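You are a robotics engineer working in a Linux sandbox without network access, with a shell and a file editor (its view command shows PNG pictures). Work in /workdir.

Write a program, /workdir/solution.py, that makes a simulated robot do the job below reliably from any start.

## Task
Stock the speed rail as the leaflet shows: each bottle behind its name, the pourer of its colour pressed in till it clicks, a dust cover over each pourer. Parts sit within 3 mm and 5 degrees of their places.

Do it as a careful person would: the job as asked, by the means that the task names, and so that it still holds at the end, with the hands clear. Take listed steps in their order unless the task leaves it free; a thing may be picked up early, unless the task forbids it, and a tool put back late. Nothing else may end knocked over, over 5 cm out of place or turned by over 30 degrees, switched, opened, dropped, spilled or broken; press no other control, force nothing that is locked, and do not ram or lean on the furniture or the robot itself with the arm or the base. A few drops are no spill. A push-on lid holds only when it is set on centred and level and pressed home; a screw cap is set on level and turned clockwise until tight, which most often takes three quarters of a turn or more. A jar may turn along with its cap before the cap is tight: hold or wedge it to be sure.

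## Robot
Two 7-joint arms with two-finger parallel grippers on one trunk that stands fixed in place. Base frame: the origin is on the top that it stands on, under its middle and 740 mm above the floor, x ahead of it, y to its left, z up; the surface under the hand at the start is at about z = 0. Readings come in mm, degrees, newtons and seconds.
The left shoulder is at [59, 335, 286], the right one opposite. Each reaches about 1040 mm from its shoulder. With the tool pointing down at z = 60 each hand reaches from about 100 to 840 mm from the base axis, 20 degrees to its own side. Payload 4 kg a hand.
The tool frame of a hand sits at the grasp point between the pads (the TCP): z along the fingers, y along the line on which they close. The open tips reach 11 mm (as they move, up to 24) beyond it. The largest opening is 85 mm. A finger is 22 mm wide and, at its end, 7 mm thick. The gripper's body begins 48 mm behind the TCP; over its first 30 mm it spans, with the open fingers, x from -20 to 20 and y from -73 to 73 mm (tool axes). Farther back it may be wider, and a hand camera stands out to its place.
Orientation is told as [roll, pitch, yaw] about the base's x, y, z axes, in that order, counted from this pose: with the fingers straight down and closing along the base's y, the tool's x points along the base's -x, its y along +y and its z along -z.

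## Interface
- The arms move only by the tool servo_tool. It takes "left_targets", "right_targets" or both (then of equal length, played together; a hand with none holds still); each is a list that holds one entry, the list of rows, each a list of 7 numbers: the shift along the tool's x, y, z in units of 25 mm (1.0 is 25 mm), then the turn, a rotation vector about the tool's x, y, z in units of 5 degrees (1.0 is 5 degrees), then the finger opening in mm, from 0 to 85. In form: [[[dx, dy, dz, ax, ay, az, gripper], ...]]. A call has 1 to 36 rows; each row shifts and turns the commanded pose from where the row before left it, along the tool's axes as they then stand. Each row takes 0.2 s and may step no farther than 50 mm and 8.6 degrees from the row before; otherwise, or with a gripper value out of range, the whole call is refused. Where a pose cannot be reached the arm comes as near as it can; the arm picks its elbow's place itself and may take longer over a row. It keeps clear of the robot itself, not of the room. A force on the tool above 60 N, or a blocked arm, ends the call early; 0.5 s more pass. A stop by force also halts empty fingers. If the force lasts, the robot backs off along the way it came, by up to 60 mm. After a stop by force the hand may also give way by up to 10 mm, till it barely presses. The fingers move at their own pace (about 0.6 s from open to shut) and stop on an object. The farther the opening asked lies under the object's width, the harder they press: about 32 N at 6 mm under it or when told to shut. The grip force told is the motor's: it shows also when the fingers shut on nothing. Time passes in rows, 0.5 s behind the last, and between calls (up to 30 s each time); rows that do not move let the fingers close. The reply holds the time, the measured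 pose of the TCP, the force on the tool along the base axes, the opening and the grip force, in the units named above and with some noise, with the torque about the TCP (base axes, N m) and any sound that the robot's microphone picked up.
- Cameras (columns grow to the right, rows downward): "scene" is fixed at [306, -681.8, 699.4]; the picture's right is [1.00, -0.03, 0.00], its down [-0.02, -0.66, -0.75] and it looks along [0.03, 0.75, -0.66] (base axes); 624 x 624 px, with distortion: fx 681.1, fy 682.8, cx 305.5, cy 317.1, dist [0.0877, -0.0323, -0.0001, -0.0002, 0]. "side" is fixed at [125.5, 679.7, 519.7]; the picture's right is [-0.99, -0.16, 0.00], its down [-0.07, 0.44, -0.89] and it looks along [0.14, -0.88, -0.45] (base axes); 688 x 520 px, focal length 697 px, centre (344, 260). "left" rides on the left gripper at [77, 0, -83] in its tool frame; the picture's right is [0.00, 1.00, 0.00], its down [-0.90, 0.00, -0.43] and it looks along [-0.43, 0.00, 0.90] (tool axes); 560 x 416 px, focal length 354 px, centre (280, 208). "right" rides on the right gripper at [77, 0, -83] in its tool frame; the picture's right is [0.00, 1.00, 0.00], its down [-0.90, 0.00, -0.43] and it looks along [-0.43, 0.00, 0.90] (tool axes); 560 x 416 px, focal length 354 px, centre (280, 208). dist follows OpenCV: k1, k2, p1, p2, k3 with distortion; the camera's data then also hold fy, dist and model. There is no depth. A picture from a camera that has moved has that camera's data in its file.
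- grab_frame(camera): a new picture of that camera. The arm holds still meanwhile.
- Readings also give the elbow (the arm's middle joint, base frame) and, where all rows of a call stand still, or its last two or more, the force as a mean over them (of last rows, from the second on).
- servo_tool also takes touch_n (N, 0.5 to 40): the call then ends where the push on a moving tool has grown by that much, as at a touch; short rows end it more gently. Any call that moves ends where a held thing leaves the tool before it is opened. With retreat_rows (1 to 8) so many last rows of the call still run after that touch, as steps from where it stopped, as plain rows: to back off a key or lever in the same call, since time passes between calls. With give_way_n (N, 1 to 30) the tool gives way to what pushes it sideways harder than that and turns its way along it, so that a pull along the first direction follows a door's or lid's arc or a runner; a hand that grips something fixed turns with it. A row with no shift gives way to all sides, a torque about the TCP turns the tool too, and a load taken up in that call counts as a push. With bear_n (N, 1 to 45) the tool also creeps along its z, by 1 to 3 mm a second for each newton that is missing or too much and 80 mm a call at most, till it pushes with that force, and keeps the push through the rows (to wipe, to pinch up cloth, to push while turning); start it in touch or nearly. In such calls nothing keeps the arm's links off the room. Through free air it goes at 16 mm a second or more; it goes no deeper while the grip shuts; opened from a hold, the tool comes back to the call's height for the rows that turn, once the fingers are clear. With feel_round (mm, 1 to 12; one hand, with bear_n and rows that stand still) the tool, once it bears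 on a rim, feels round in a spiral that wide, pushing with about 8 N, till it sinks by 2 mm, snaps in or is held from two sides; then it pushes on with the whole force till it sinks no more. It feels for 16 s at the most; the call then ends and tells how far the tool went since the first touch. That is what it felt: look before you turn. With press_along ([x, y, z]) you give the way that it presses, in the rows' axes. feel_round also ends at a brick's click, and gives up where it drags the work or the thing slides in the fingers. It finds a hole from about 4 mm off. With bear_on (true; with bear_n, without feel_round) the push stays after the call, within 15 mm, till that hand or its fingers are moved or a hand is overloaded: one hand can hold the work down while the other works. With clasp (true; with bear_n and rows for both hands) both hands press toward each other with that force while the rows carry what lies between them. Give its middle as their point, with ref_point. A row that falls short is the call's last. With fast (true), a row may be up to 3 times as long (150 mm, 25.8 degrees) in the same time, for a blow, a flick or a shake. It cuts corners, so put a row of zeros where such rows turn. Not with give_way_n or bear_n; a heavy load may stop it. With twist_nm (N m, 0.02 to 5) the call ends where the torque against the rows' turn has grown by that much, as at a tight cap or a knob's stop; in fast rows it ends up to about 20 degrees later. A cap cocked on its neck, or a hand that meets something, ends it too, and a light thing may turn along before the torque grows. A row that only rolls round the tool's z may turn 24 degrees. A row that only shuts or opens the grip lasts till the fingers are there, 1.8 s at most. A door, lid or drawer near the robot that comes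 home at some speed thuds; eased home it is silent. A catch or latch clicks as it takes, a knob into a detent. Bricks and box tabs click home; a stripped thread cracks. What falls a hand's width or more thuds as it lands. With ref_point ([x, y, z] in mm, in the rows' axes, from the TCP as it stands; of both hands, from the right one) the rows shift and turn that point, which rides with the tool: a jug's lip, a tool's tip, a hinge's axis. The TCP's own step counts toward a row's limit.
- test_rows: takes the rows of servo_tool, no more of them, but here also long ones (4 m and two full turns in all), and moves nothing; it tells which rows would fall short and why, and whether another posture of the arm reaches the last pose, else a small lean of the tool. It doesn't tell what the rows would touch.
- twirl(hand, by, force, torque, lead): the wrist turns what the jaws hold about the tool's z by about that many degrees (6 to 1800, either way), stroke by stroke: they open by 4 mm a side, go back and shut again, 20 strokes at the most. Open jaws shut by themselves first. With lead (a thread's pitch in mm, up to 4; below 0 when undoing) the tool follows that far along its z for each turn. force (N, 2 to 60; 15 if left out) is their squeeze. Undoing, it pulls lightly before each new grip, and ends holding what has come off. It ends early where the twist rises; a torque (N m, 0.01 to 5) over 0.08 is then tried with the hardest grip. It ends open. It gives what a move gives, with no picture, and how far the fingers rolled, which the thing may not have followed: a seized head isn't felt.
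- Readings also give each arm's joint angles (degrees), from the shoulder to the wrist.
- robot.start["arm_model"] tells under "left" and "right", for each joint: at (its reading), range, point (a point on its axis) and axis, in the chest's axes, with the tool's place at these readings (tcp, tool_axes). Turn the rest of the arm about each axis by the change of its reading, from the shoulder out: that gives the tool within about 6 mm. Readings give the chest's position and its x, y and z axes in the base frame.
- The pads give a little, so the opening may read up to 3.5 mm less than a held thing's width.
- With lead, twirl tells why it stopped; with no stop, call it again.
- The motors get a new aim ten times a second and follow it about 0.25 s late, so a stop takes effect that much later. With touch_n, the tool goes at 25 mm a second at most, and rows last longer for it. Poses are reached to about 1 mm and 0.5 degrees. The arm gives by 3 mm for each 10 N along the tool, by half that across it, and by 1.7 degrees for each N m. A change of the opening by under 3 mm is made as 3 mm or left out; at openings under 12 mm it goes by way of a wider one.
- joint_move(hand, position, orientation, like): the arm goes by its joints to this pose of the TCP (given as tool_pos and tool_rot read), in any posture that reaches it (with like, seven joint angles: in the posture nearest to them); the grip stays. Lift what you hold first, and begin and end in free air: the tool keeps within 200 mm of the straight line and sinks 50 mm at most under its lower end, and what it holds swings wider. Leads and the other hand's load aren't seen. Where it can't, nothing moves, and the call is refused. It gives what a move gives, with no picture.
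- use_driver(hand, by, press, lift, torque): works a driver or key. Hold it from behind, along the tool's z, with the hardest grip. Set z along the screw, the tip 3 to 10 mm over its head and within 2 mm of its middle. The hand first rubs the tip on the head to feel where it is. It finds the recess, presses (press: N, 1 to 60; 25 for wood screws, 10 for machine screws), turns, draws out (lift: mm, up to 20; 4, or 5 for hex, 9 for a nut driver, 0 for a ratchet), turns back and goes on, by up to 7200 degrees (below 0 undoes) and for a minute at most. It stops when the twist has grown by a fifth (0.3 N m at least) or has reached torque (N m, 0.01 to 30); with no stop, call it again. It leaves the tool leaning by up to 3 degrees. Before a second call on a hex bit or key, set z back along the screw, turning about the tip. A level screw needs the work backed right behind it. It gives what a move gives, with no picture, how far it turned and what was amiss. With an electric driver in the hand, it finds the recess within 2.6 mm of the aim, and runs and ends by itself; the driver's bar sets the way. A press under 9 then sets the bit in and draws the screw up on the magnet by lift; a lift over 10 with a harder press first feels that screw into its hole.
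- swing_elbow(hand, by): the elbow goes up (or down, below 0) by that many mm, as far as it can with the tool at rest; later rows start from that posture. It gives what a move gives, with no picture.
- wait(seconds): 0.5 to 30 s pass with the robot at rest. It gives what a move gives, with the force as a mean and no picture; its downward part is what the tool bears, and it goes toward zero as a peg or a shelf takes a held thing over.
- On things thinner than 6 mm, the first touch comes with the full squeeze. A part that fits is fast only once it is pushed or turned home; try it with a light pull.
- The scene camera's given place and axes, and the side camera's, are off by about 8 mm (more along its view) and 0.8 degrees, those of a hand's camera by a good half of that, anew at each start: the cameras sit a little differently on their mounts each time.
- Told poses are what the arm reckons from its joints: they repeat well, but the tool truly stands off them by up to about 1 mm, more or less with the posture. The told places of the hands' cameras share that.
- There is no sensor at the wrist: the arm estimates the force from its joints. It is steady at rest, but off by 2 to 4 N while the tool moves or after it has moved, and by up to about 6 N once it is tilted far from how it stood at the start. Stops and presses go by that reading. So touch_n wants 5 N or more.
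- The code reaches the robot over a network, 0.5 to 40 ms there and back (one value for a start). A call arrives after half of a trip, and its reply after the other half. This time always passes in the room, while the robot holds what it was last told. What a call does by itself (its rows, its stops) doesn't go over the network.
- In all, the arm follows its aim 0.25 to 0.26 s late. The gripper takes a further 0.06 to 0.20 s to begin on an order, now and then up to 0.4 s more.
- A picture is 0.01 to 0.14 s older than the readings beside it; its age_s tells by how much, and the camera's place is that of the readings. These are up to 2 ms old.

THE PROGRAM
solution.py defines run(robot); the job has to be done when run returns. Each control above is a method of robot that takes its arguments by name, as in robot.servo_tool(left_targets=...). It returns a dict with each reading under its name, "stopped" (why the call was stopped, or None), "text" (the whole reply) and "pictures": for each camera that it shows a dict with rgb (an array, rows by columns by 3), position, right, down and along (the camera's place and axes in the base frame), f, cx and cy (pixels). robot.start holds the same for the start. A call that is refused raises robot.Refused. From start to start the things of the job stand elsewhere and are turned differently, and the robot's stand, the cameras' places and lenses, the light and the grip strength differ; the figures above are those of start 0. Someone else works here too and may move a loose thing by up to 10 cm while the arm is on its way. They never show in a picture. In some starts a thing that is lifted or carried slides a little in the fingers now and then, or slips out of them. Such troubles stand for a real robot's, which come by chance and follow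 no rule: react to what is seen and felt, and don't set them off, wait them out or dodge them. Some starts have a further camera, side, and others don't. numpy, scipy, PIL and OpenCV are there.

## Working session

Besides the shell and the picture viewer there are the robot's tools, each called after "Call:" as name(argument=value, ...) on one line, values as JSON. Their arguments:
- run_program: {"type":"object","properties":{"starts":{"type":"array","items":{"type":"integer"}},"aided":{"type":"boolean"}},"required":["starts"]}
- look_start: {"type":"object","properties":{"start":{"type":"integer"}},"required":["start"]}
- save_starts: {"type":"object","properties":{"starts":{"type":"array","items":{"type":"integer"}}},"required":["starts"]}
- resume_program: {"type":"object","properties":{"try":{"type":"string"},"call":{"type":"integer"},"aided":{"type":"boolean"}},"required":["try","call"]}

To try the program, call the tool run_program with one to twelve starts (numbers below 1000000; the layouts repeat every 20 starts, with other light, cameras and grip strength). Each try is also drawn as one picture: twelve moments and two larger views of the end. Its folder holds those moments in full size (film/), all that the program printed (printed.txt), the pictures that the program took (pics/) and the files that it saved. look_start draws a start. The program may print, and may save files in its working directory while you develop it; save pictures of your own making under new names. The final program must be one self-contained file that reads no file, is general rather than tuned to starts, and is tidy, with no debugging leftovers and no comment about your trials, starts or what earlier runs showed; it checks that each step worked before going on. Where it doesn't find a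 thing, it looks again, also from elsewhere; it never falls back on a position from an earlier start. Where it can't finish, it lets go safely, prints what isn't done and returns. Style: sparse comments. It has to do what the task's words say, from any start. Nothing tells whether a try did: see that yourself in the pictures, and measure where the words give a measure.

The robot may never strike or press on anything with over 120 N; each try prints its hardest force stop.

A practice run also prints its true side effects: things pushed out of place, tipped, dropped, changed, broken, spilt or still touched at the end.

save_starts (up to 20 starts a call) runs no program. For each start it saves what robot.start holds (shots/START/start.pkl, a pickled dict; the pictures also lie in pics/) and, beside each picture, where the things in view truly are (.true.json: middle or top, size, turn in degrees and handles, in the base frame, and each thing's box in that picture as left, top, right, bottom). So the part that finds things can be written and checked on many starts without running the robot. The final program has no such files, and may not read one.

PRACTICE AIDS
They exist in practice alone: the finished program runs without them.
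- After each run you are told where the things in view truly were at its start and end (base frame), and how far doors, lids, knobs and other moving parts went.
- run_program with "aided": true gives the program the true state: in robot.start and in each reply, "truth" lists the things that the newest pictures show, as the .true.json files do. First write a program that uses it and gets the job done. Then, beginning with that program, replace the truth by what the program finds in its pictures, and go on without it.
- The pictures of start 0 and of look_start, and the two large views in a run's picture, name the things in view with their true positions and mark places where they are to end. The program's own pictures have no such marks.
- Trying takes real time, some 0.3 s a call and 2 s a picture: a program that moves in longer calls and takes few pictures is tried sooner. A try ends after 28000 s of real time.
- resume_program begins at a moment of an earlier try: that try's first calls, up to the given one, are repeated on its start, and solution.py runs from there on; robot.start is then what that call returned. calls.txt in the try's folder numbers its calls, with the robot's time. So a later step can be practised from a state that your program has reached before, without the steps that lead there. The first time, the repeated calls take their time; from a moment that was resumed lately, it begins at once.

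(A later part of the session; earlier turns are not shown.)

```bash
cd /workdir/dev; ls; wc -l v2.py m2.py rec.py; cat v2.py
```

```text
S.py
col.py
dv.py
ev.py
m1.py
m2.py
mk.py
mk.sh
nl.sh
o.png
rec.py
t1.py
t10.py
t11.py
t12.py
t13.py
t14.py
t15.py
t16.py
t2.py
t3.py
t4.py
t5.py
t6.py
t7.py
t8.py
t9.py
v1.py
v2.py
  619 v2.py
  644 m2.py
   25 rec.py
 1288 total
"""Stocks the speed rail: bottles behind their names, pourers clicked in, dust covers on."""
import copy
import itertools

import cv2
import numpy as np
from scipy import ndimage, optimize
from scipy.spatial.transform import Rotation

UP = np.array([0.0, 0.0, 1.0])
# For each colour, along the hue: how well the hue suits it, and the least saturation.
HUES = {'green': ([48, 62, 170, 195], [0.24, 0.22, 0.18, 0.18]), 'yellow': ([35, 38, 55, 70], [0.66, 0.6, 0.3, 0.3]),
        'orange': ([8, 14, 26, 29], [0.48, 0.5, 0.62, 0.66]), 'purple': ([-105, -85, 2, 14], [0.15, 0.15, 0.2, 0.25])}
RAIL_TOP, RAIL_SIZE, WELL_PITCH, WELL_RADIUS, WELL_FLOOR = 44.0, (326.0, 84.0), 80.0, 28.4, 4.0


def unit(v):
    return v / (np.linalg.norm(v, axis=-1, keepdims=True) + 1e-12)


def heading(degrees):
    a = np.radians(degrees)
    return np.stack([np.cos(a), np.sin(a), np.zeros_like(a)], -1)


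def bearing(v):
    return np.degrees(np.arctan2(v[..., 1], v[..., 0]))


def dot(a, b):
    return (a * b).sum(-1)


def wrap(degrees):
    return (degrees + 180.0) % 360.0 - 180.0


def ramp(x, none, full):
    return np.clip((x - none) / (full - none), 0, 1)


def turned(v, rotvec):
    return Rotation.from_rotvec(rotvec).apply(v)


def sample(image, uv):
    flat = uv.reshape(-1, 2).astype(np.float32)
    count = len(flat)
    flat = np.concatenate([flat, np.zeros((-count % 256 or 256 * (count == 0), 2), np.float32)]).reshape(-1, 256, 2)
    out = cv2.remap(image, flat, None, cv2.INTER_LINEAR, borderMode=cv2.BORDER_REPLICATE)
    return out.reshape(-1, *image.shape[2:])[:count].reshape(*uv.shape[:-1], *image.shape[2:])


def tip_reach(opening):
    """How far the fingertips lie beyond the TCP at this opening."""
    return np.sqrt(57.15 ** 2 - (opening / 2 - 5.4) ** 2) - 33.1


def finger_pieces(opening):
    """Corners of the convex pieces of both fingers, in the tool's frame."""
    y, z = opening / 2, tip_reach(opening)
    pieces = [[(11, y, z), (11, y + 8, z), (11, y + 8, z - 38), (11, y, z - 38)],
              [(8, y + 7, z - 6), (8, y + 13, z - 7), (8, y + 17, z - 30), (8, y + 7, z - 38)],
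              [(14, y + 3, z - 38), (14, y + 20, z - 38), (12, y + 26, z - 44), (14, 42 + y / 2, -58), (19, 12 + y / 2, -55)]]
    return [np.array([(x * sx, y * sy, z) for x, y, z in piece for sx in (-1, 1)]) for piece in pieces for sy in (-1, 1)]


# ---------------------------------------------------------------- pictures

class Camera:
    """What is learnt about a hand's camera: the error of its mount, and its colour cast."""

    def __init__(self):
        self.shift, self.turn, self.gain, self.known = np.zeros(3), np.zeros(3), None, False

    def balance(self, rgb):
        """Scales the colours so that the counter's wood always looks the same."""
        if self.gain is None:
            px = rgb[::3, ::3].reshape(-1, 3).astype(float) + 1
            wood = px[(px[:, 0] > 1.35 * px[:, 2]) & (px[:, 0] > 1.1 * px[:, 1]) & (px[:, 0] < 250) & (px[:, 1] > 70)]
            if len(wood) < 500:
                return rgb / np.float32(255)
            self.gain = np.array([1.30, 1.0, 0.62]) / np.median(wood / wood[:, 1:2], 0)
        return (rgb * (self.gain / 255)).astype(np.float32)


class View:
    def __init__(self, picture, camera, tool, opening):
        self.camera, self.tool, self.opening = camera, tool, opening
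        self.told = np.array(picture['position'], float), np.array([picture[k] for k in ('right', 'down', 'along')], float).T
        self.f, self.centre = picture['f'], np.array([picture['cx'], picture['cy']]) - 0.5
        rgb = self.rgb = cv2.GaussianBlur(camera.balance(picture['rgb']), (0, 0), 0.7)
        self.lab = cv2.cvtColor(np.clip(rgb, 0, 1), cv2.COLOR_RGB2Lab) * np.float32([0.8, 1, 1])
        self.hsv = cv2.cvtColor(rgb, cv2.COLOR_RGB2HSV)
        self.mask_fingers()
        self.level = float(np.median(self.hsv[..., 2][self.open > 0]))
        self.masks = {}

    @property
    def origin(self):
        return self.told[0] + self.told[1] @ self.camera.shift

    @property
    def axes(self):
        return self.told[1] @ Rotation.from_rotvec(self.camera.turn).as_matrix()

    def project(self, points):
        q = (points - self.origin) @ self.axes
        return q[..., :2] / np.maximum(q[..., 2:], 1.0) * self.f + self.centre

    def mask_fingers(self):
        self.open = np.ones(self.lab.shape[:2], np.float32)
        for piece in finger_pieces(self.opening):
            uv = self.project(self.tool[0] + piece @ self.tool[1].T)
            cv2.fillConvexPoly(self.open, cv2.convexHull(np.int32(uv)), 0)
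        self.open = cv2.erode(self.open, np.ones((7, 7) if self.camera.known else (35, 35)))
        self.open[:2] = self.open[-2:] = self.open[:, :2] = self.open[:, -2:] = 0

    def mask(self, colour):
        """How much each pixel looks like this colour, from 0 to 1."""
        if colour not in self.masks:
            hue, sat, value = cv2.split(self.hsv)
            hue, value = (hue + 130) % 360 - 130, value / self.level
            if colour == 'black':
                m = ramp(value, 0.85, 0.6) * ramp(sat, 0.75, 0.65) * (1 - self.mask('green') - self.mask('purple'))
            elif colour == 'steel':
                m = ramp(sat, 0.33, 0.2) * ramp(value, 0.15, 0.3)
            elif colour == 'wood':
                m = (abs(hue - 34) < 9) & (abs(sat - 0.5) < 0.2) & (value > 0.62)
            else:
                hues, pale = HUES[colour]
                m = np.interp(hue, hues, [0, 1, 1, 0]) * ramp(sat - np.interp(hue, hues, pale), 0, 0.08)
                m *= ramp(value, 0.35, 0.5) if colour in ('orange', 'yellow') else ramp(value, 0.1, 0.18)
            self.masks[colour] = m.astype(np.float32)
        return self.masks[colour]

    def sees(self, uv):
        return sample(self.open, uv) > 0.99

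    def emptiness(self, points):
        """How far round each point nothing but bare counter is seen."""
        bare = cv2.distanceTransform(np.uint8(self.mask('wood') * self.open), cv2.DIST_L2, 3)
        return sample(bare, self.project(points)) * ((points - self.origin) @ self.axes[:, 2]) / self.f

    def without(self, parts):
        """The same view, blind where these parts stand."""
        view = copy.copy(self)
        view.open = self.open.copy()
        for part in parts:
            for low, high, r in part.shape.hull:
                points = np.vstack([part.ring(r + 1, z, 12) for z in (low, high)])
                if ((points - self.origin) @ self.axes[:, 2]).min() > 20:
                    cv2.fillConvexPoly(view.open, cv2.convexHull(np.int32(self.project(points))), 0)
        return view


# ---------------------------------------------------------------- models

class Shape:
    """A round part. Outline, visible rings and spots that bear its colour are (radius, height); hull lists enclosing
    cylinders (low, high, radius). While it stands, it is seen between the heights in shown, and in colour above tinted."""

    def __init__(self, outline, rings, spots=(), hull=(), shown=(-np.inf, np.inf), tinted=0.0):
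        self.r, self.z = np.array(outline, float).T
        self.rings, self.spots, self.hull, self.shown, self.tinted = rings, spots, hull, shown, tinted
        self.radius, self.low, self.high = self.r.max(), self.z[0], self.z[-1]
        self.middle = (self.low + self.high) / 2

    def radius_at(self, z):
        return np.interp(z, self.z, self.r, left=-1, right=-1)

    def lowest(self, feet, axes):
        rise = axes[..., 2:]
        return feet[..., 2] + (self.z * rise - self.r * np.sqrt(np.maximum(1 - rise ** 2, 0))).min(-1)


BOTTLE = Shape([(25, 0), (27.05, 2), (27.05, 90), (26.4, 98), (24.6, 106), (22.3, 111), (19, 116), (14.7, 122), (12.6, 127),
                (12.5, 143.5), (13.95, 144), (13.95, 149.3), (12.8, 150)],
               [(27, 2.2), (27.3, 61.6), (27.2, 88), (14, 149.5), (8.8, 149.1)],
               [(27, 4), (27, 28), (27, 52), (25, 104), (22, 111), (19, 116), (14, 122), (13, 138), (15, 148)],
               [(0, 112, 27), (112, 124, 21), (124, 150, 14)], tinted=94)
POURER = Shape([(4.5, -22), (7, -18), (7.8, -0.01), (17.5, 0), (17.5, 3.2), (14, 3.21), (14, 17.7), (11, 20.9), (3.3, 20.91), (2.8, 42)],
               [(17.5, -0.001), (17.5, 3.2), (14, 3.6), (14, 17.7), (11, 20.9)], [(17, 2), (14, 8), (14, 16)],
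               [(-22, 0, 8), (0, 21, 17.5), (21, 60, 11)], shown=(0, 20.95))
COVER = Shape([(17.75, 0), (17.75, 60.8), (15.2, 64.1)], [(17.8, 0), (17.8, 60.8), (15.2, 64.1)],
              [(18, 3), (18, 22), (18, 41), (18, 60)], [(0, 64, 18)])
SPOUT = Shape([(2.7, 0), (2.3, 18.3)], [(2.3, 18.3)])
VENT = Shape([(1.4, 0), (1.4, 0.1)], [(1.4, 0.1)])
WELL = Shape([(WELL_RADIUS, -0.01), (WELL_RADIUS, 0)], [(WELL_RADIUS, 0)])


class Part:
    """A round part at a place: the foot of its axis (a pourer's flange), and the axis."""

    def __init__(self, shape, colour, foot, axis=UP):
        self.shape, self.colour = shape, colour
        self.foot, self.axis = np.array(foot, float), np.array(axis, float)
        self.quality = 0.0

    def at(self, height):
        return self.foot + height * self.axis

    def ring(self, radius, height, count):
        e1 = unit(np.cross(self.axis, [0.31, 0.87, 0.38]))
        t = np.linspace(0, 2 * np.pi, count, endpoint=False)[:, None]
        return self.at(height) + radius * (np.cos(t) * e1 + np.sin(t) * np.cross(self.axis, e1))

    def moved(self, shift, turn=np.zeros(3), pivot=np.zeros(3)):
        return Part(self.shape, self.colour, pivot + shift + turned(self.foot - pivot, turn), turned(self.axis, turn))

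    def flipped(self):
        return Part(self.shape, self.colour, self.at(2 * self.shape.middle), -self.axis)

    @property
    def middle(self):
        return self.at(self.shape.middle)

    @property
    def tilt(self):
        return float(np.degrees(np.arccos(np.clip(self.axis[2], -1, 1))))

    @property
    def fallen(self):
        return self.tilt > 20

    def spheres(self):
        """Small spheres (x, y, z, radius) that cover the part's surface."""
        rings = [self.ring(r - 3, z, 8) for low, high, r in self.shape.hull
                 for z in np.linspace(low + 3, high - 3, int((high - low) / 30) + 2)]
        return np.pad(np.vstack(rings), ((0, 0), (0, 1)), constant_values=3)

    def hides(self, points, eye, beyond=False):
        """Whether the part lies between each point and the eye (or anywhere on that line)."""
        way = unit(eye - points)
        span = np.hypot(self.shape.radius, (self.shape.high - self.shape.low) / 2)
        nearest = dot(self.middle - points, way)
        start = nearest - span if beyond else np.maximum(nearest - span, 1.5)
        t = start[:, None] + np.linspace(0, 1, 64) * np.maximum(nearest + span - start, 0)[:, None]
        d = points - self.foot
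        z = (d @ self.axis)[:, None] + t * (way @ self.axis)[:, None]
        r2 = dot(d, d)[:, None] + 2 * t * dot(d, way)[:, None] + t * t - z * z
        return (np.sqrt(np.maximum(r2, 0)) < self.shape.radius_at(z) - 0.25).any(1)

    def edges(self, eye):
        """Points on the edges seen from the eye, with the normals of their planes of sight."""
        s, a = self.shape, self.axis
        h = (eye - self.foot) @ a
        near = eye - self.foot - h * a
        d = np.linalg.norm(near) + 1e-6
        e1 = near / d
        e2 = np.cross(a, e1)
        z = np.arange(s.low + 0.7, s.high, 1.5)
        r = s.radius_at(z)
        segment = np.searchsorted(s.z, z) - 1
        slope = np.diff(s.r)[segment] / np.diff(s.z)[segment]
        c = (r - slope * (z - h)) / d
        z, r, slope, c = (np.tile(v[abs(c) < 0.98], 2)[:, None] for v in (z, r, slope, c))
        out = c * e1 + np.sqrt(1 - c * c) * np.repeat([1, -1], len(c) // 2)[:, None] * e2
        points, normals = [self.foot + z * a + r * out], [unit(out - slope * a)]
        for r, z in s.rings:
            points.append(self.ring(r, z, 48))
            out = points[-1] - self.at(z)
            n = unit(np.cross(np.cross(a, out), points[-1] - eye))
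            normals.append(n * np.sign(dot(n, out))[:, None])
        points, normals = np.concatenate(points), np.concatenate(normals)
        z = (points - self.foot) @ a
        seen = ~self.hides(points, eye) & (self.fallen | (z > s.shown[0]) & (z < s.shown[1]))
        return points[seen], normals[seen]


class Rail:
    """The rail: the middle of its top, and its direction from the leaflet's left to its right."""

    def __init__(self, foot, axis):
        self.foot, self.axis = np.array(foot, float), np.array(axis, float)
        self.middle, self.back = self.foot, np.cross(UP, self.axis)

    def moved(self, shift, turn=np.zeros(3), pivot=np.zeros(3)):
        return Rail(pivot + shift + turned(self.foot - pivot, turn), turned(self.axis, turn))

    def well(self, index):
        return self.foot + (index - 1.5) * WELL_PITCH * self.axis

    def edges(self, eye):
        out = heading(np.arange(0, 360, 6.0))
        points = np.concatenate([self.well(i) + WELL_RADIUS * out for i in range(4)])
        normals = unit(np.cross(np.tile(np.cross(UP, out), (4, 1)), points - eye))
        return points, normals


# ---------------------------------------------------------------- fitting models to pictures

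def model_edges(view, model, others):
    """The model's visible edges: points, pixels, image normals and pixels per mm of shift."""
    eye = view.origin
    points, normals = model.edges(eye)
    uv = view.project(points)
    keep = view.sees(uv)
    for other in others:
        sight = unit(model.middle - eye)
        if np.linalg.norm(np.cross(other.middle - eye, sight)) < 250:
            keep[keep] = ~other.hides(points[keep], eye)
    points, normals, uv = points[keep], normals[keep], uv[keep]
    across = normals @ view.axes[:, :2]
    depth = (points - eye) @ view.axes[:, 2]
    return points, uv, unit(across), normals * (view.f / depth / np.linalg.norm(across, axis=1))[:, None]


def edge_profile(view, uv, across, reach):
    """Edge strength across each model edge, in steps of half a pixel."""
    steps = np.arange(-reach - 0.5, reach + 0.6, 0.5)
    line = uv[:, None] + steps[:, None] * across[:, None]
    along = (across[:, ::-1] * [1, -1])[:, None]
    values = (sample(view.lab, line + along) + sample(view.lab, line - along) + sample(view.lab, line)) / 3
    return steps[1:-1], np.linalg.norm(values[:, 2:] - values[:, :-2], axis=2)


def match_edges(view, model, others, reach):
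    """For each model edge, how far off the picture's edge lies, and how much that counts."""
    points, uv, across, slope = model_edges(view, model, others)
    steps, strength = edge_profile(view, uv, across, reach)
    inner = strength[:, 1:-1]
    peaks = (inner >= strength[:, :-2]) & (inner > strength[:, 2:])
< truncated lines 358-385 >
...ght / (1 + (offset / (0.3 * reach)) ** 2)
            lhs, rhs = lhs + rows.T @ (rows * weight[:, None]), rhs + rows.T @ (weight * offset)
        x = x + np.linalg.solve(lhs, rhs)
        twist = freedom @ x
        fitted = model.moved(twist[:3], twist[3:], pivot)
    fitted.quality = good / max(count, 40)
    return fitted


def search(model, views, twists, others=(), pivot=None):
    """Moves the model by that one of the given small twists which best suits the views' edges."""
    pivot = model.middle if pivot is None else pivot
    total = np.zeros(len(twists))
    for view in views:
        points, uv, across, slope = model_edges(view, model, others)
        if len(uv):
            offsets = twists @ jacobian(points, slope, pivot).T
            reach = min(np.ceil(abs(offsets).max()) + 2, 90)
            strength = edge_profile(view, uv, across, reach)[1]
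            strength = strength / (strength + 4)
            strength -= 0.7 * ndimage.uniform_filter1d(strength, 15, axis=1)
            k = np.clip(np.rint((offsets + reach) * 2).astype(int), 0, strength.shape[1] - 1)
            total += strength[np.arange(len(uv)), k].sum(1)
    best = twists[total.argmax()]
    return model.moved(best[:3], best[3:], pivot)


def grid(*spans):
    """All sums of multiples of the given twists; each span is (twist, count to either side)."""
    steps = np.array(list(itertools.product(*(range(-n, n + 1) for _, n in spans))), float)
    return steps @ np.array([twist for twist, _ in spans], float)


def level_grid(reach, step, turn=0.0, turns=0):
    n = int(round(reach / step))
    return grid(([step, 0, 0, 0, 0, 0], n), ([0, step, 0, 0, 0, 0], n), ([0, 0, 0, 0, 0, np.radians(turn)], turns))


def calibrate_roughly(camera, views, models):
    """A first guess at the camera's mount, from where each thing appears in each view alone."""
    sightings = []
    for view, (i, model) in itertools.product(views, enumerate(models)):
        if len(model_edges(view, model, ())[0]) > 0.7 * len(model.edges(view.origin)[0]):
            alone = refine(search(model, [view], level_grid(20, 1)), [view], ON_TABLE, reaches=(3, 2))
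            if alone.quality > 0.35:
                sightings.append((view, i, view.project(alone.middle)))

    def misfit(x):
        camera.shift, camera.turn = 4 * x[:3], 0.008 * x[3:6]
        places = [m.middle + [*shift, 0] for m, shift in zip(models, x[6:].reshape(-1, 2))]
        return np.concatenate([0.5 * x[:6], 0.02 * x[6:]] + [view.project(places[i]) - uv for view, i, uv in sightings])

    x = np.zeros(6 + 2 * len(models))
    for loss, scale in (('soft_l1', 2.0), ('cauchy', 1.5)):
        x = optimize.least_squares(misfit, x, loss=loss, f_scale=scale, max_nfev=30).x
    misfit(x)


def calibrate(camera, views, models):
    """Adjusts the camera's mount together with the places of things seen from several sides."""
    camera.known = True
    for view in views:
        view.mask_fingers()
    prior = 1 / np.array([4, 4, 4, 0.008, 0.008, 0.008]) ** 2
    for reach in (4, 3, 3, 2, 2, 2):
        size = 6 + 3 * len(models)
        lhs, rhs = np.diag(np.r_[prior, np.tile([0.01, 0.01, 10], len(models))]), np.zeros(size)
        rhs[:6] = -prior * np.r_[camera.shift, camera.turn]
        for view, (i, model) in itertools.product(views, enumerate(models)):
            others = [m for m in models if m is not model and isinstance(m, Part)]
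            points, slope, offset, weight = match_edges(view, model, others, reach)
            rows = np.zeros((len(offset), size))
            mount = -jacobian(points, slope, view.origin)
            rows[:, :6] = np.hstack([mount[:, :3] @ view.told[1], mount[:, 3:] @ view.told[1]])
            rows[:, 6 + 3 * i:9 + 3 * i] = jacobian(points, slope, model.middle)[:, [0, 1, 5]]
            weight = 0.3 * weight / (1 + (offset / (0.3 * reach)) ** 2)
            lhs, rhs = lhs + rows.T @ (rows * weight[:, None]), rhs + rows.T @ (weight * offset)
        x = np.linalg.solve(lhs, rhs)
        camera.shift, camera.turn = camera.shift + x[:3], camera.turn + x[3:6]
        models = [m.moved([dx, dy, 0], UP * turn, m.middle) for m, (dx, dy, turn) in zip(models, x[6:].reshape(-1, 3))]
    return models


# ---------------------------------------------------------------- finding things

def peaks(score, count, apart):
    top = np.argwhere((score == ndimage.maximum_filter(score, apart, mode='nearest')) & (score > 0))
    return sorted(map(tuple, top), key=lambda k: -score[k])[:count]


def find_rail(views):
    xs, ys, step = np.arange(60, 660, 3.0), np.arange(-480, 480, 3.0), 3.0
    plane = np.stack(np.broadcast_arrays(xs[:, None], ys, RAIL_TOP), -1)
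    steel = np.zeros(plane.shape[:2], np.float32)
    for view in views:
        uv = view.project(plane)
        steel += view.sees(uv) * (2 * sample(view.mask('steel'), uv) - 1)
    cells = np.stack(np.meshgrid(*[np.arange(-66, 67) * step] * 2, indexing='ij'), -1)
    yaws, scores = np.arange(-178, -1, 4.0), []
    for axis in heading(yaws):
        u, v = abs(cells @ axis[:2]) - RAIL_SIZE[0] / 2, abs(cells @ np.cross(UP, axis)[:2]) - RAIL_SIZE[1] / 2
        outside = np.maximum(u, v)
        kernel = (outside < 0) - 1.5 * ((outside > 4) & (outside < 28))
        scores.append(cv2.filter2D(steel, -1, kernel.astype(np.float32), borderType=cv2.BORDER_CONSTANT))
    found = []
    for k, i, j in peaks(np.array(scores), 3, (9, 21, 21)):
        rail = Rail(plane[i, j], heading(yaws[k]))
        rail = search(rail, views, level_grid(21, 3, 1.5, 4))
        rail = search(rail, views, level_grid(6, 1.5, 0.7, 2))
        found.append(refine(rail, views, LEVEL))
    return max(found, key=lambda r: r.quality, default=None)


def find_leaflet(rail, views):
    """The middle of the foot of the white board behind the rail and half its width, or None."""
    along, behind = np.arange(-450, 451, 10.0), np.arange(70, 400, 3.0)
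    plane = rail.foot * [1, 1, 0] + along[:, None, None] * rail.axis + behind[:, None] * rail.back
    white = sum(view.sees(uv) * (sample(view.mask('steel'), uv) - sample(view.mask('wood'), uv))
                for view in views for uv in [view.project(plane)])
    white = ndimage.minimum_filter1d(white, 3, axis=1) > 0
    first = np.where(white.any(1), behind[white.argmax(1)], np.inf) - 4
    foot = np.percentile(first[abs(along) < 130], 25, method='lower')
    if foot < np.inf:
        runs = ndimage.label(ndimage.binary_closing(abs(first - foot) < 22, np.ones(7)))[0]
        span = along[runs == np.bincount(runs)[1:].argmax() + 1]
        return rail.foot * [1, 1, 0] + foot * rail.back + span.mean() * rail.axis, max(np.ptp(span) / 2 + 10, 210)


def read_names(rail, views):
    """The colours of the bars over the rail's names, from left to right, or None."""
    tints = np.array([(-0.9, -0.7, -0.9), (0.05, -0.05, -0.65), (-0.05, -0.55, -0.9), (-0.55, -0.8, -0.5)])
    along, height = np.meshgrid(np.arange(-30, 31, 2.0), np.arange(28, 36, 0.5))
    bars = [[], [], [], []]
    for view, i in itertools.product(views, range(4)):
        front = rail.well(i) * [1, 1, 0] - rail.back * RAIL_SIZE[1] / 2
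        uv = view.project(front + along[..., None] * rail.axis + height[..., None] * UP)
        if unit(front - view.origin) @ rail.back > 0.25 and view.sees(uv).all():
            bars[i].append(np.median(np.log(sample(view.rgb, uv) + 0.02), axis=(0, 1)))
    if all(bars):
        seen, known = ((v - v.mean(0)) @ (np.eye(3) - 0.27) for v in (np.array([np.mean(b, 0) for b in bars]), tints))
        match = seen @ known.T / np.linalg.norm(seen) / np.linalg.norm(known)
        *_, second, best = sorted((match[range(4), order].sum(), order) for order in itertools.permutations(range(4)))
        note('names', round(best[0], 2), round(second[0], 2))
        if best[0] > max(0.7, second[0] + 0.1):
            return [list(HUES)[k] for k in best[1]]


def colour_score(shape, colour, feet, axes, views, fallen=False):
    """For many trial poses at once: how much of the part, and how little beside it, would show its colour."""
    spots = [(r, z, shape.radius, colour) for r, z in shape.spots if fallen or z > shape.tinted]
    spots += [(5, z, 8, 'black') for z in (-12, -18) if fallen and shape is POURER]
    total, seen = np.zeros(feet.shape[:-1]), np.zeros(feet.shape[:-1])
    for view in views:
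        side = unit(np.cross(axes, feet - view.origin))
        for (r, z, widest, paint), way in itertools.product(spots, (-1, 1)):
            inner, outer = (view.project(feet + z * axes + way * across * side) for across in (0.75 * r, widest + 4))
            visible = view.sees(inner)
            total += visible * sample(view.mask(paint), inner) * (1 - 0.6 * sample(view.mask(paint), outer))
            seen += visible
    return total / np.maximum(seen + 1, (3 if fallen and len(views) > 1 else 1.5) * len(spots))


def likeness(part, views, others=()):
    """How well the part's outline parts its colour from the rest, from 0 to 1."""
    contrast = []
    for view in views:
        points, uv, across, slope = model_edges(view, part, others)
        z = (points - part.foot) @ part.axis
        rim = ~part.hides(points + 1.5 * unit(slope), view.origin, beyond=True)
        rim &= (z > (0 if part.fallen else part.shape.tinted) - 0.1) & (z < part.shape.shown[1])
        gap = (2 + 1.5 * np.linalg.norm(slope, axis=1, keepdims=True)) * across
        contrast += list((sample(view.mask(part.colour), uv - gap) - sample(view.mask(part.colour), uv + gap))[rim])
    return max(np.sum(contrast), 0) / max(len(contrast), 30)


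def ranked(parts, views, others):
    """The parts by how well both their edges and their colour suit the views, without doubles."""
    kept = []
    for part in parts:
        part.quality = np.sqrt(part.quality * likeness(part, views, others))
    for part in sorted(parts, key=lambda p: -p.quality):
        if all(np.linalg.norm(part.middle - p.middle) > 1.5 * part.shape.radius for p in kept + [o for o in others if o.shape is part.shape]):
            kept.append(part)
    return kept


def adjust(part, views, others=(), reach=4.0):
    """Fits a part that is close to where it is believed to be, keeping its height."""
    part = search(part, views, level_grid(reach, 0.5, 2.0, 3 * part.fallen), others)
    return refine(part, views, LEVEL, others, reaches=(3, 2, 2))


def find_like(model, views, area, count=1, others=()):
    """Parts at the model's height and tilt with their feet in the area (x0, x1, y0, y1), the likeliest first."""
    feet = np.stack(np.broadcast_arrays(np.arange(*area[:2], 4.0)[:, None], np.arange(*area[2:], 4.0), model.foot[2]), -1)
    score = ndimage.gaussian_filter(colour_score(model.shape, model.colour, feet, model.axis, views, model.fallen), 1.0)
    rough = [search(model.moved(feet[k] - model.foot), views, level_grid(18, 1), others)
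             for k in peaks(score * (score > 0.25), 3 * count + 3, 7)]
    return ranked([adjust(part, views, others) for part in rough], views, others)


def find_fallen(shape, colour, views, area, others):
    """Parts that lie or lean in the area, the likeliest first. It takes views from several sides."""
    random = np.random.default_rng(0)
    blind = [view.without(others) for view in views]
    core = 105.0 if shape is BOTTLE else shape.middle

    def rate(cores, axes):
        feet = cores - core * axes
        lowest = shape.lowest(feet, axes)
        return colour_score(shape, colour, feet, axes, blind, True) - 0.03 * np.maximum(-lowest, 0) - 0.001 * abs(lowest)

    cells = np.stack(np.meshgrid(np.arange(*area[:2], 6.0), np.arange(*area[2:], 6.0), shape.radius + np.array([0, 12, 28, 44])), -1).reshape(-1, 3)
    seen, inside = np.sum([(v.sees(uv), v.sees(uv) * sample(v.mask(colour), uv)) for v in blind for uv in [v.project(cells)]], 0)
    cells = cells[inside > 0.6 * np.maximum(seen, 2)]
    if not len(cells):
        return []
    cores = cells[random.integers(len(cells), size=20000)]
    axes = unit(random.normal(size=cores.shape) * [1, 1, 0.3])
    score = rate(cores, axes)
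    for spread, count in ((1.0, 24), (0.7, 16), (0.5, 12), (0.3, 8), (0.2, 6)):
        best = []
        while len(best) < count and score.max() > -1:
            best.append(score.argmax())
            score[(np.linalg.norm(cores - cores[best[-1]], axis=1) < shape.radius) & (axes @ axes[best[-1]] > 0.8)] = -1
        cores = np.repeat(cores[best], 300, 0) + spread * 5 * random.normal(size=(300 * len(best), 3))
        axes = unit(np.repeat(axes[best], 300, 0) + spread * 0.2 * random.normal(size=cores.shape))
        score = rate(cores, axes)
    found = []
    for k in score.reshape(-1, 300).argmax(1) + 300 * np.arange(len(best)):
        part = Part(shape, colour, cores[k] - core * axes[k], axes[k])
        sideways = unit(np.cross(part.axis, UP))
        shifts = grid(*[(np.r_[1.3 * way, 0, 0, 0], 4) for way in (part.axis, sideways, np.cross(sideways, part.axis))])
        turns = grid(*[(np.r_[0, 0, 0, 0.03 * way], 5) for way in (sideways, np.cross(sideways, part.axis))])
        for twists in (shifts, turns, shifts):
            part = search(part, views, twists, others)
        found += [refine(p, views, FREE, others) for p in [part, part.flipped()][:1 + (shape is COVER)]]
    return ranked(found, views, others)


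def spout_direction(pourer, view, yaws):
    """That one of the yaws in which the spout bends away from the upright pourer's axis."""
    def strength(yaw):
        way = heading(yaw)
        spout = Part(SPOUT, 'steel', pourer.at(42.4), unit(8 * way + 16.5 * pourer.axis))
        total = 0.0
        for piece, others in ((spout, []), (Part(VENT, 'steel', pourer.at(23.7) - 7.5 * way), [spout, pourer])):
            _, uv, across, _ = model_edges(view, piece, others)
            edge = edge_profile(view, uv, across, 0.5)[1].mean(1)
            total += np.mean(edge / (edge + 8)) if len(uv) > 10 else 0.3
        return total

    return max(max(yaws, key=strength) + np.arange(-5, 5.1), key=strength)


def fit_in_hand(part, view):
    """The held part's pose, given where it was before it may have slid or swung between the pads."""
    x, y, z = view.tool[1].T
    pivot, step = view.tool[0] + 10 * z, 1.5 if part.shape is BOTTLE else 5.0
    twists = grid((np.r_[0.5 * x, 0, 0, 0], 7), (np.r_[0.4 * y, 0, 0, 0], 6), (np.r_[0.7 * z, 0, 0, 0], 7))
    freedom = np.array([np.r_[5 * x, 0, 0, 0], np.r_[2 * y, 0, 0, 0], np.r_[10 * z, 0, 0, 0], np.r_[0, 0, 0, 0.04 / step ** 1.5 * y]]).T
    fits = []
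    for slide, swing in [(0, 0), *itertools.product((0, 9, 18), np.arange(-5, 6))]:
        guess = search(part.moved(-slide * UP, np.radians(swing * step) * y, pivot), [view], twists, pivot=pivot)
        fit = refine(guess, [view], freedom, pivot=pivot, reaches=(3, 2, 2, 2))
        fits.append((fit.quality - 0.02 * abs(swing) - 0.002 * slide, len(fits), fit))
        if fits[0][0] > 0.8:
            break
    return max(fits)[2]
```

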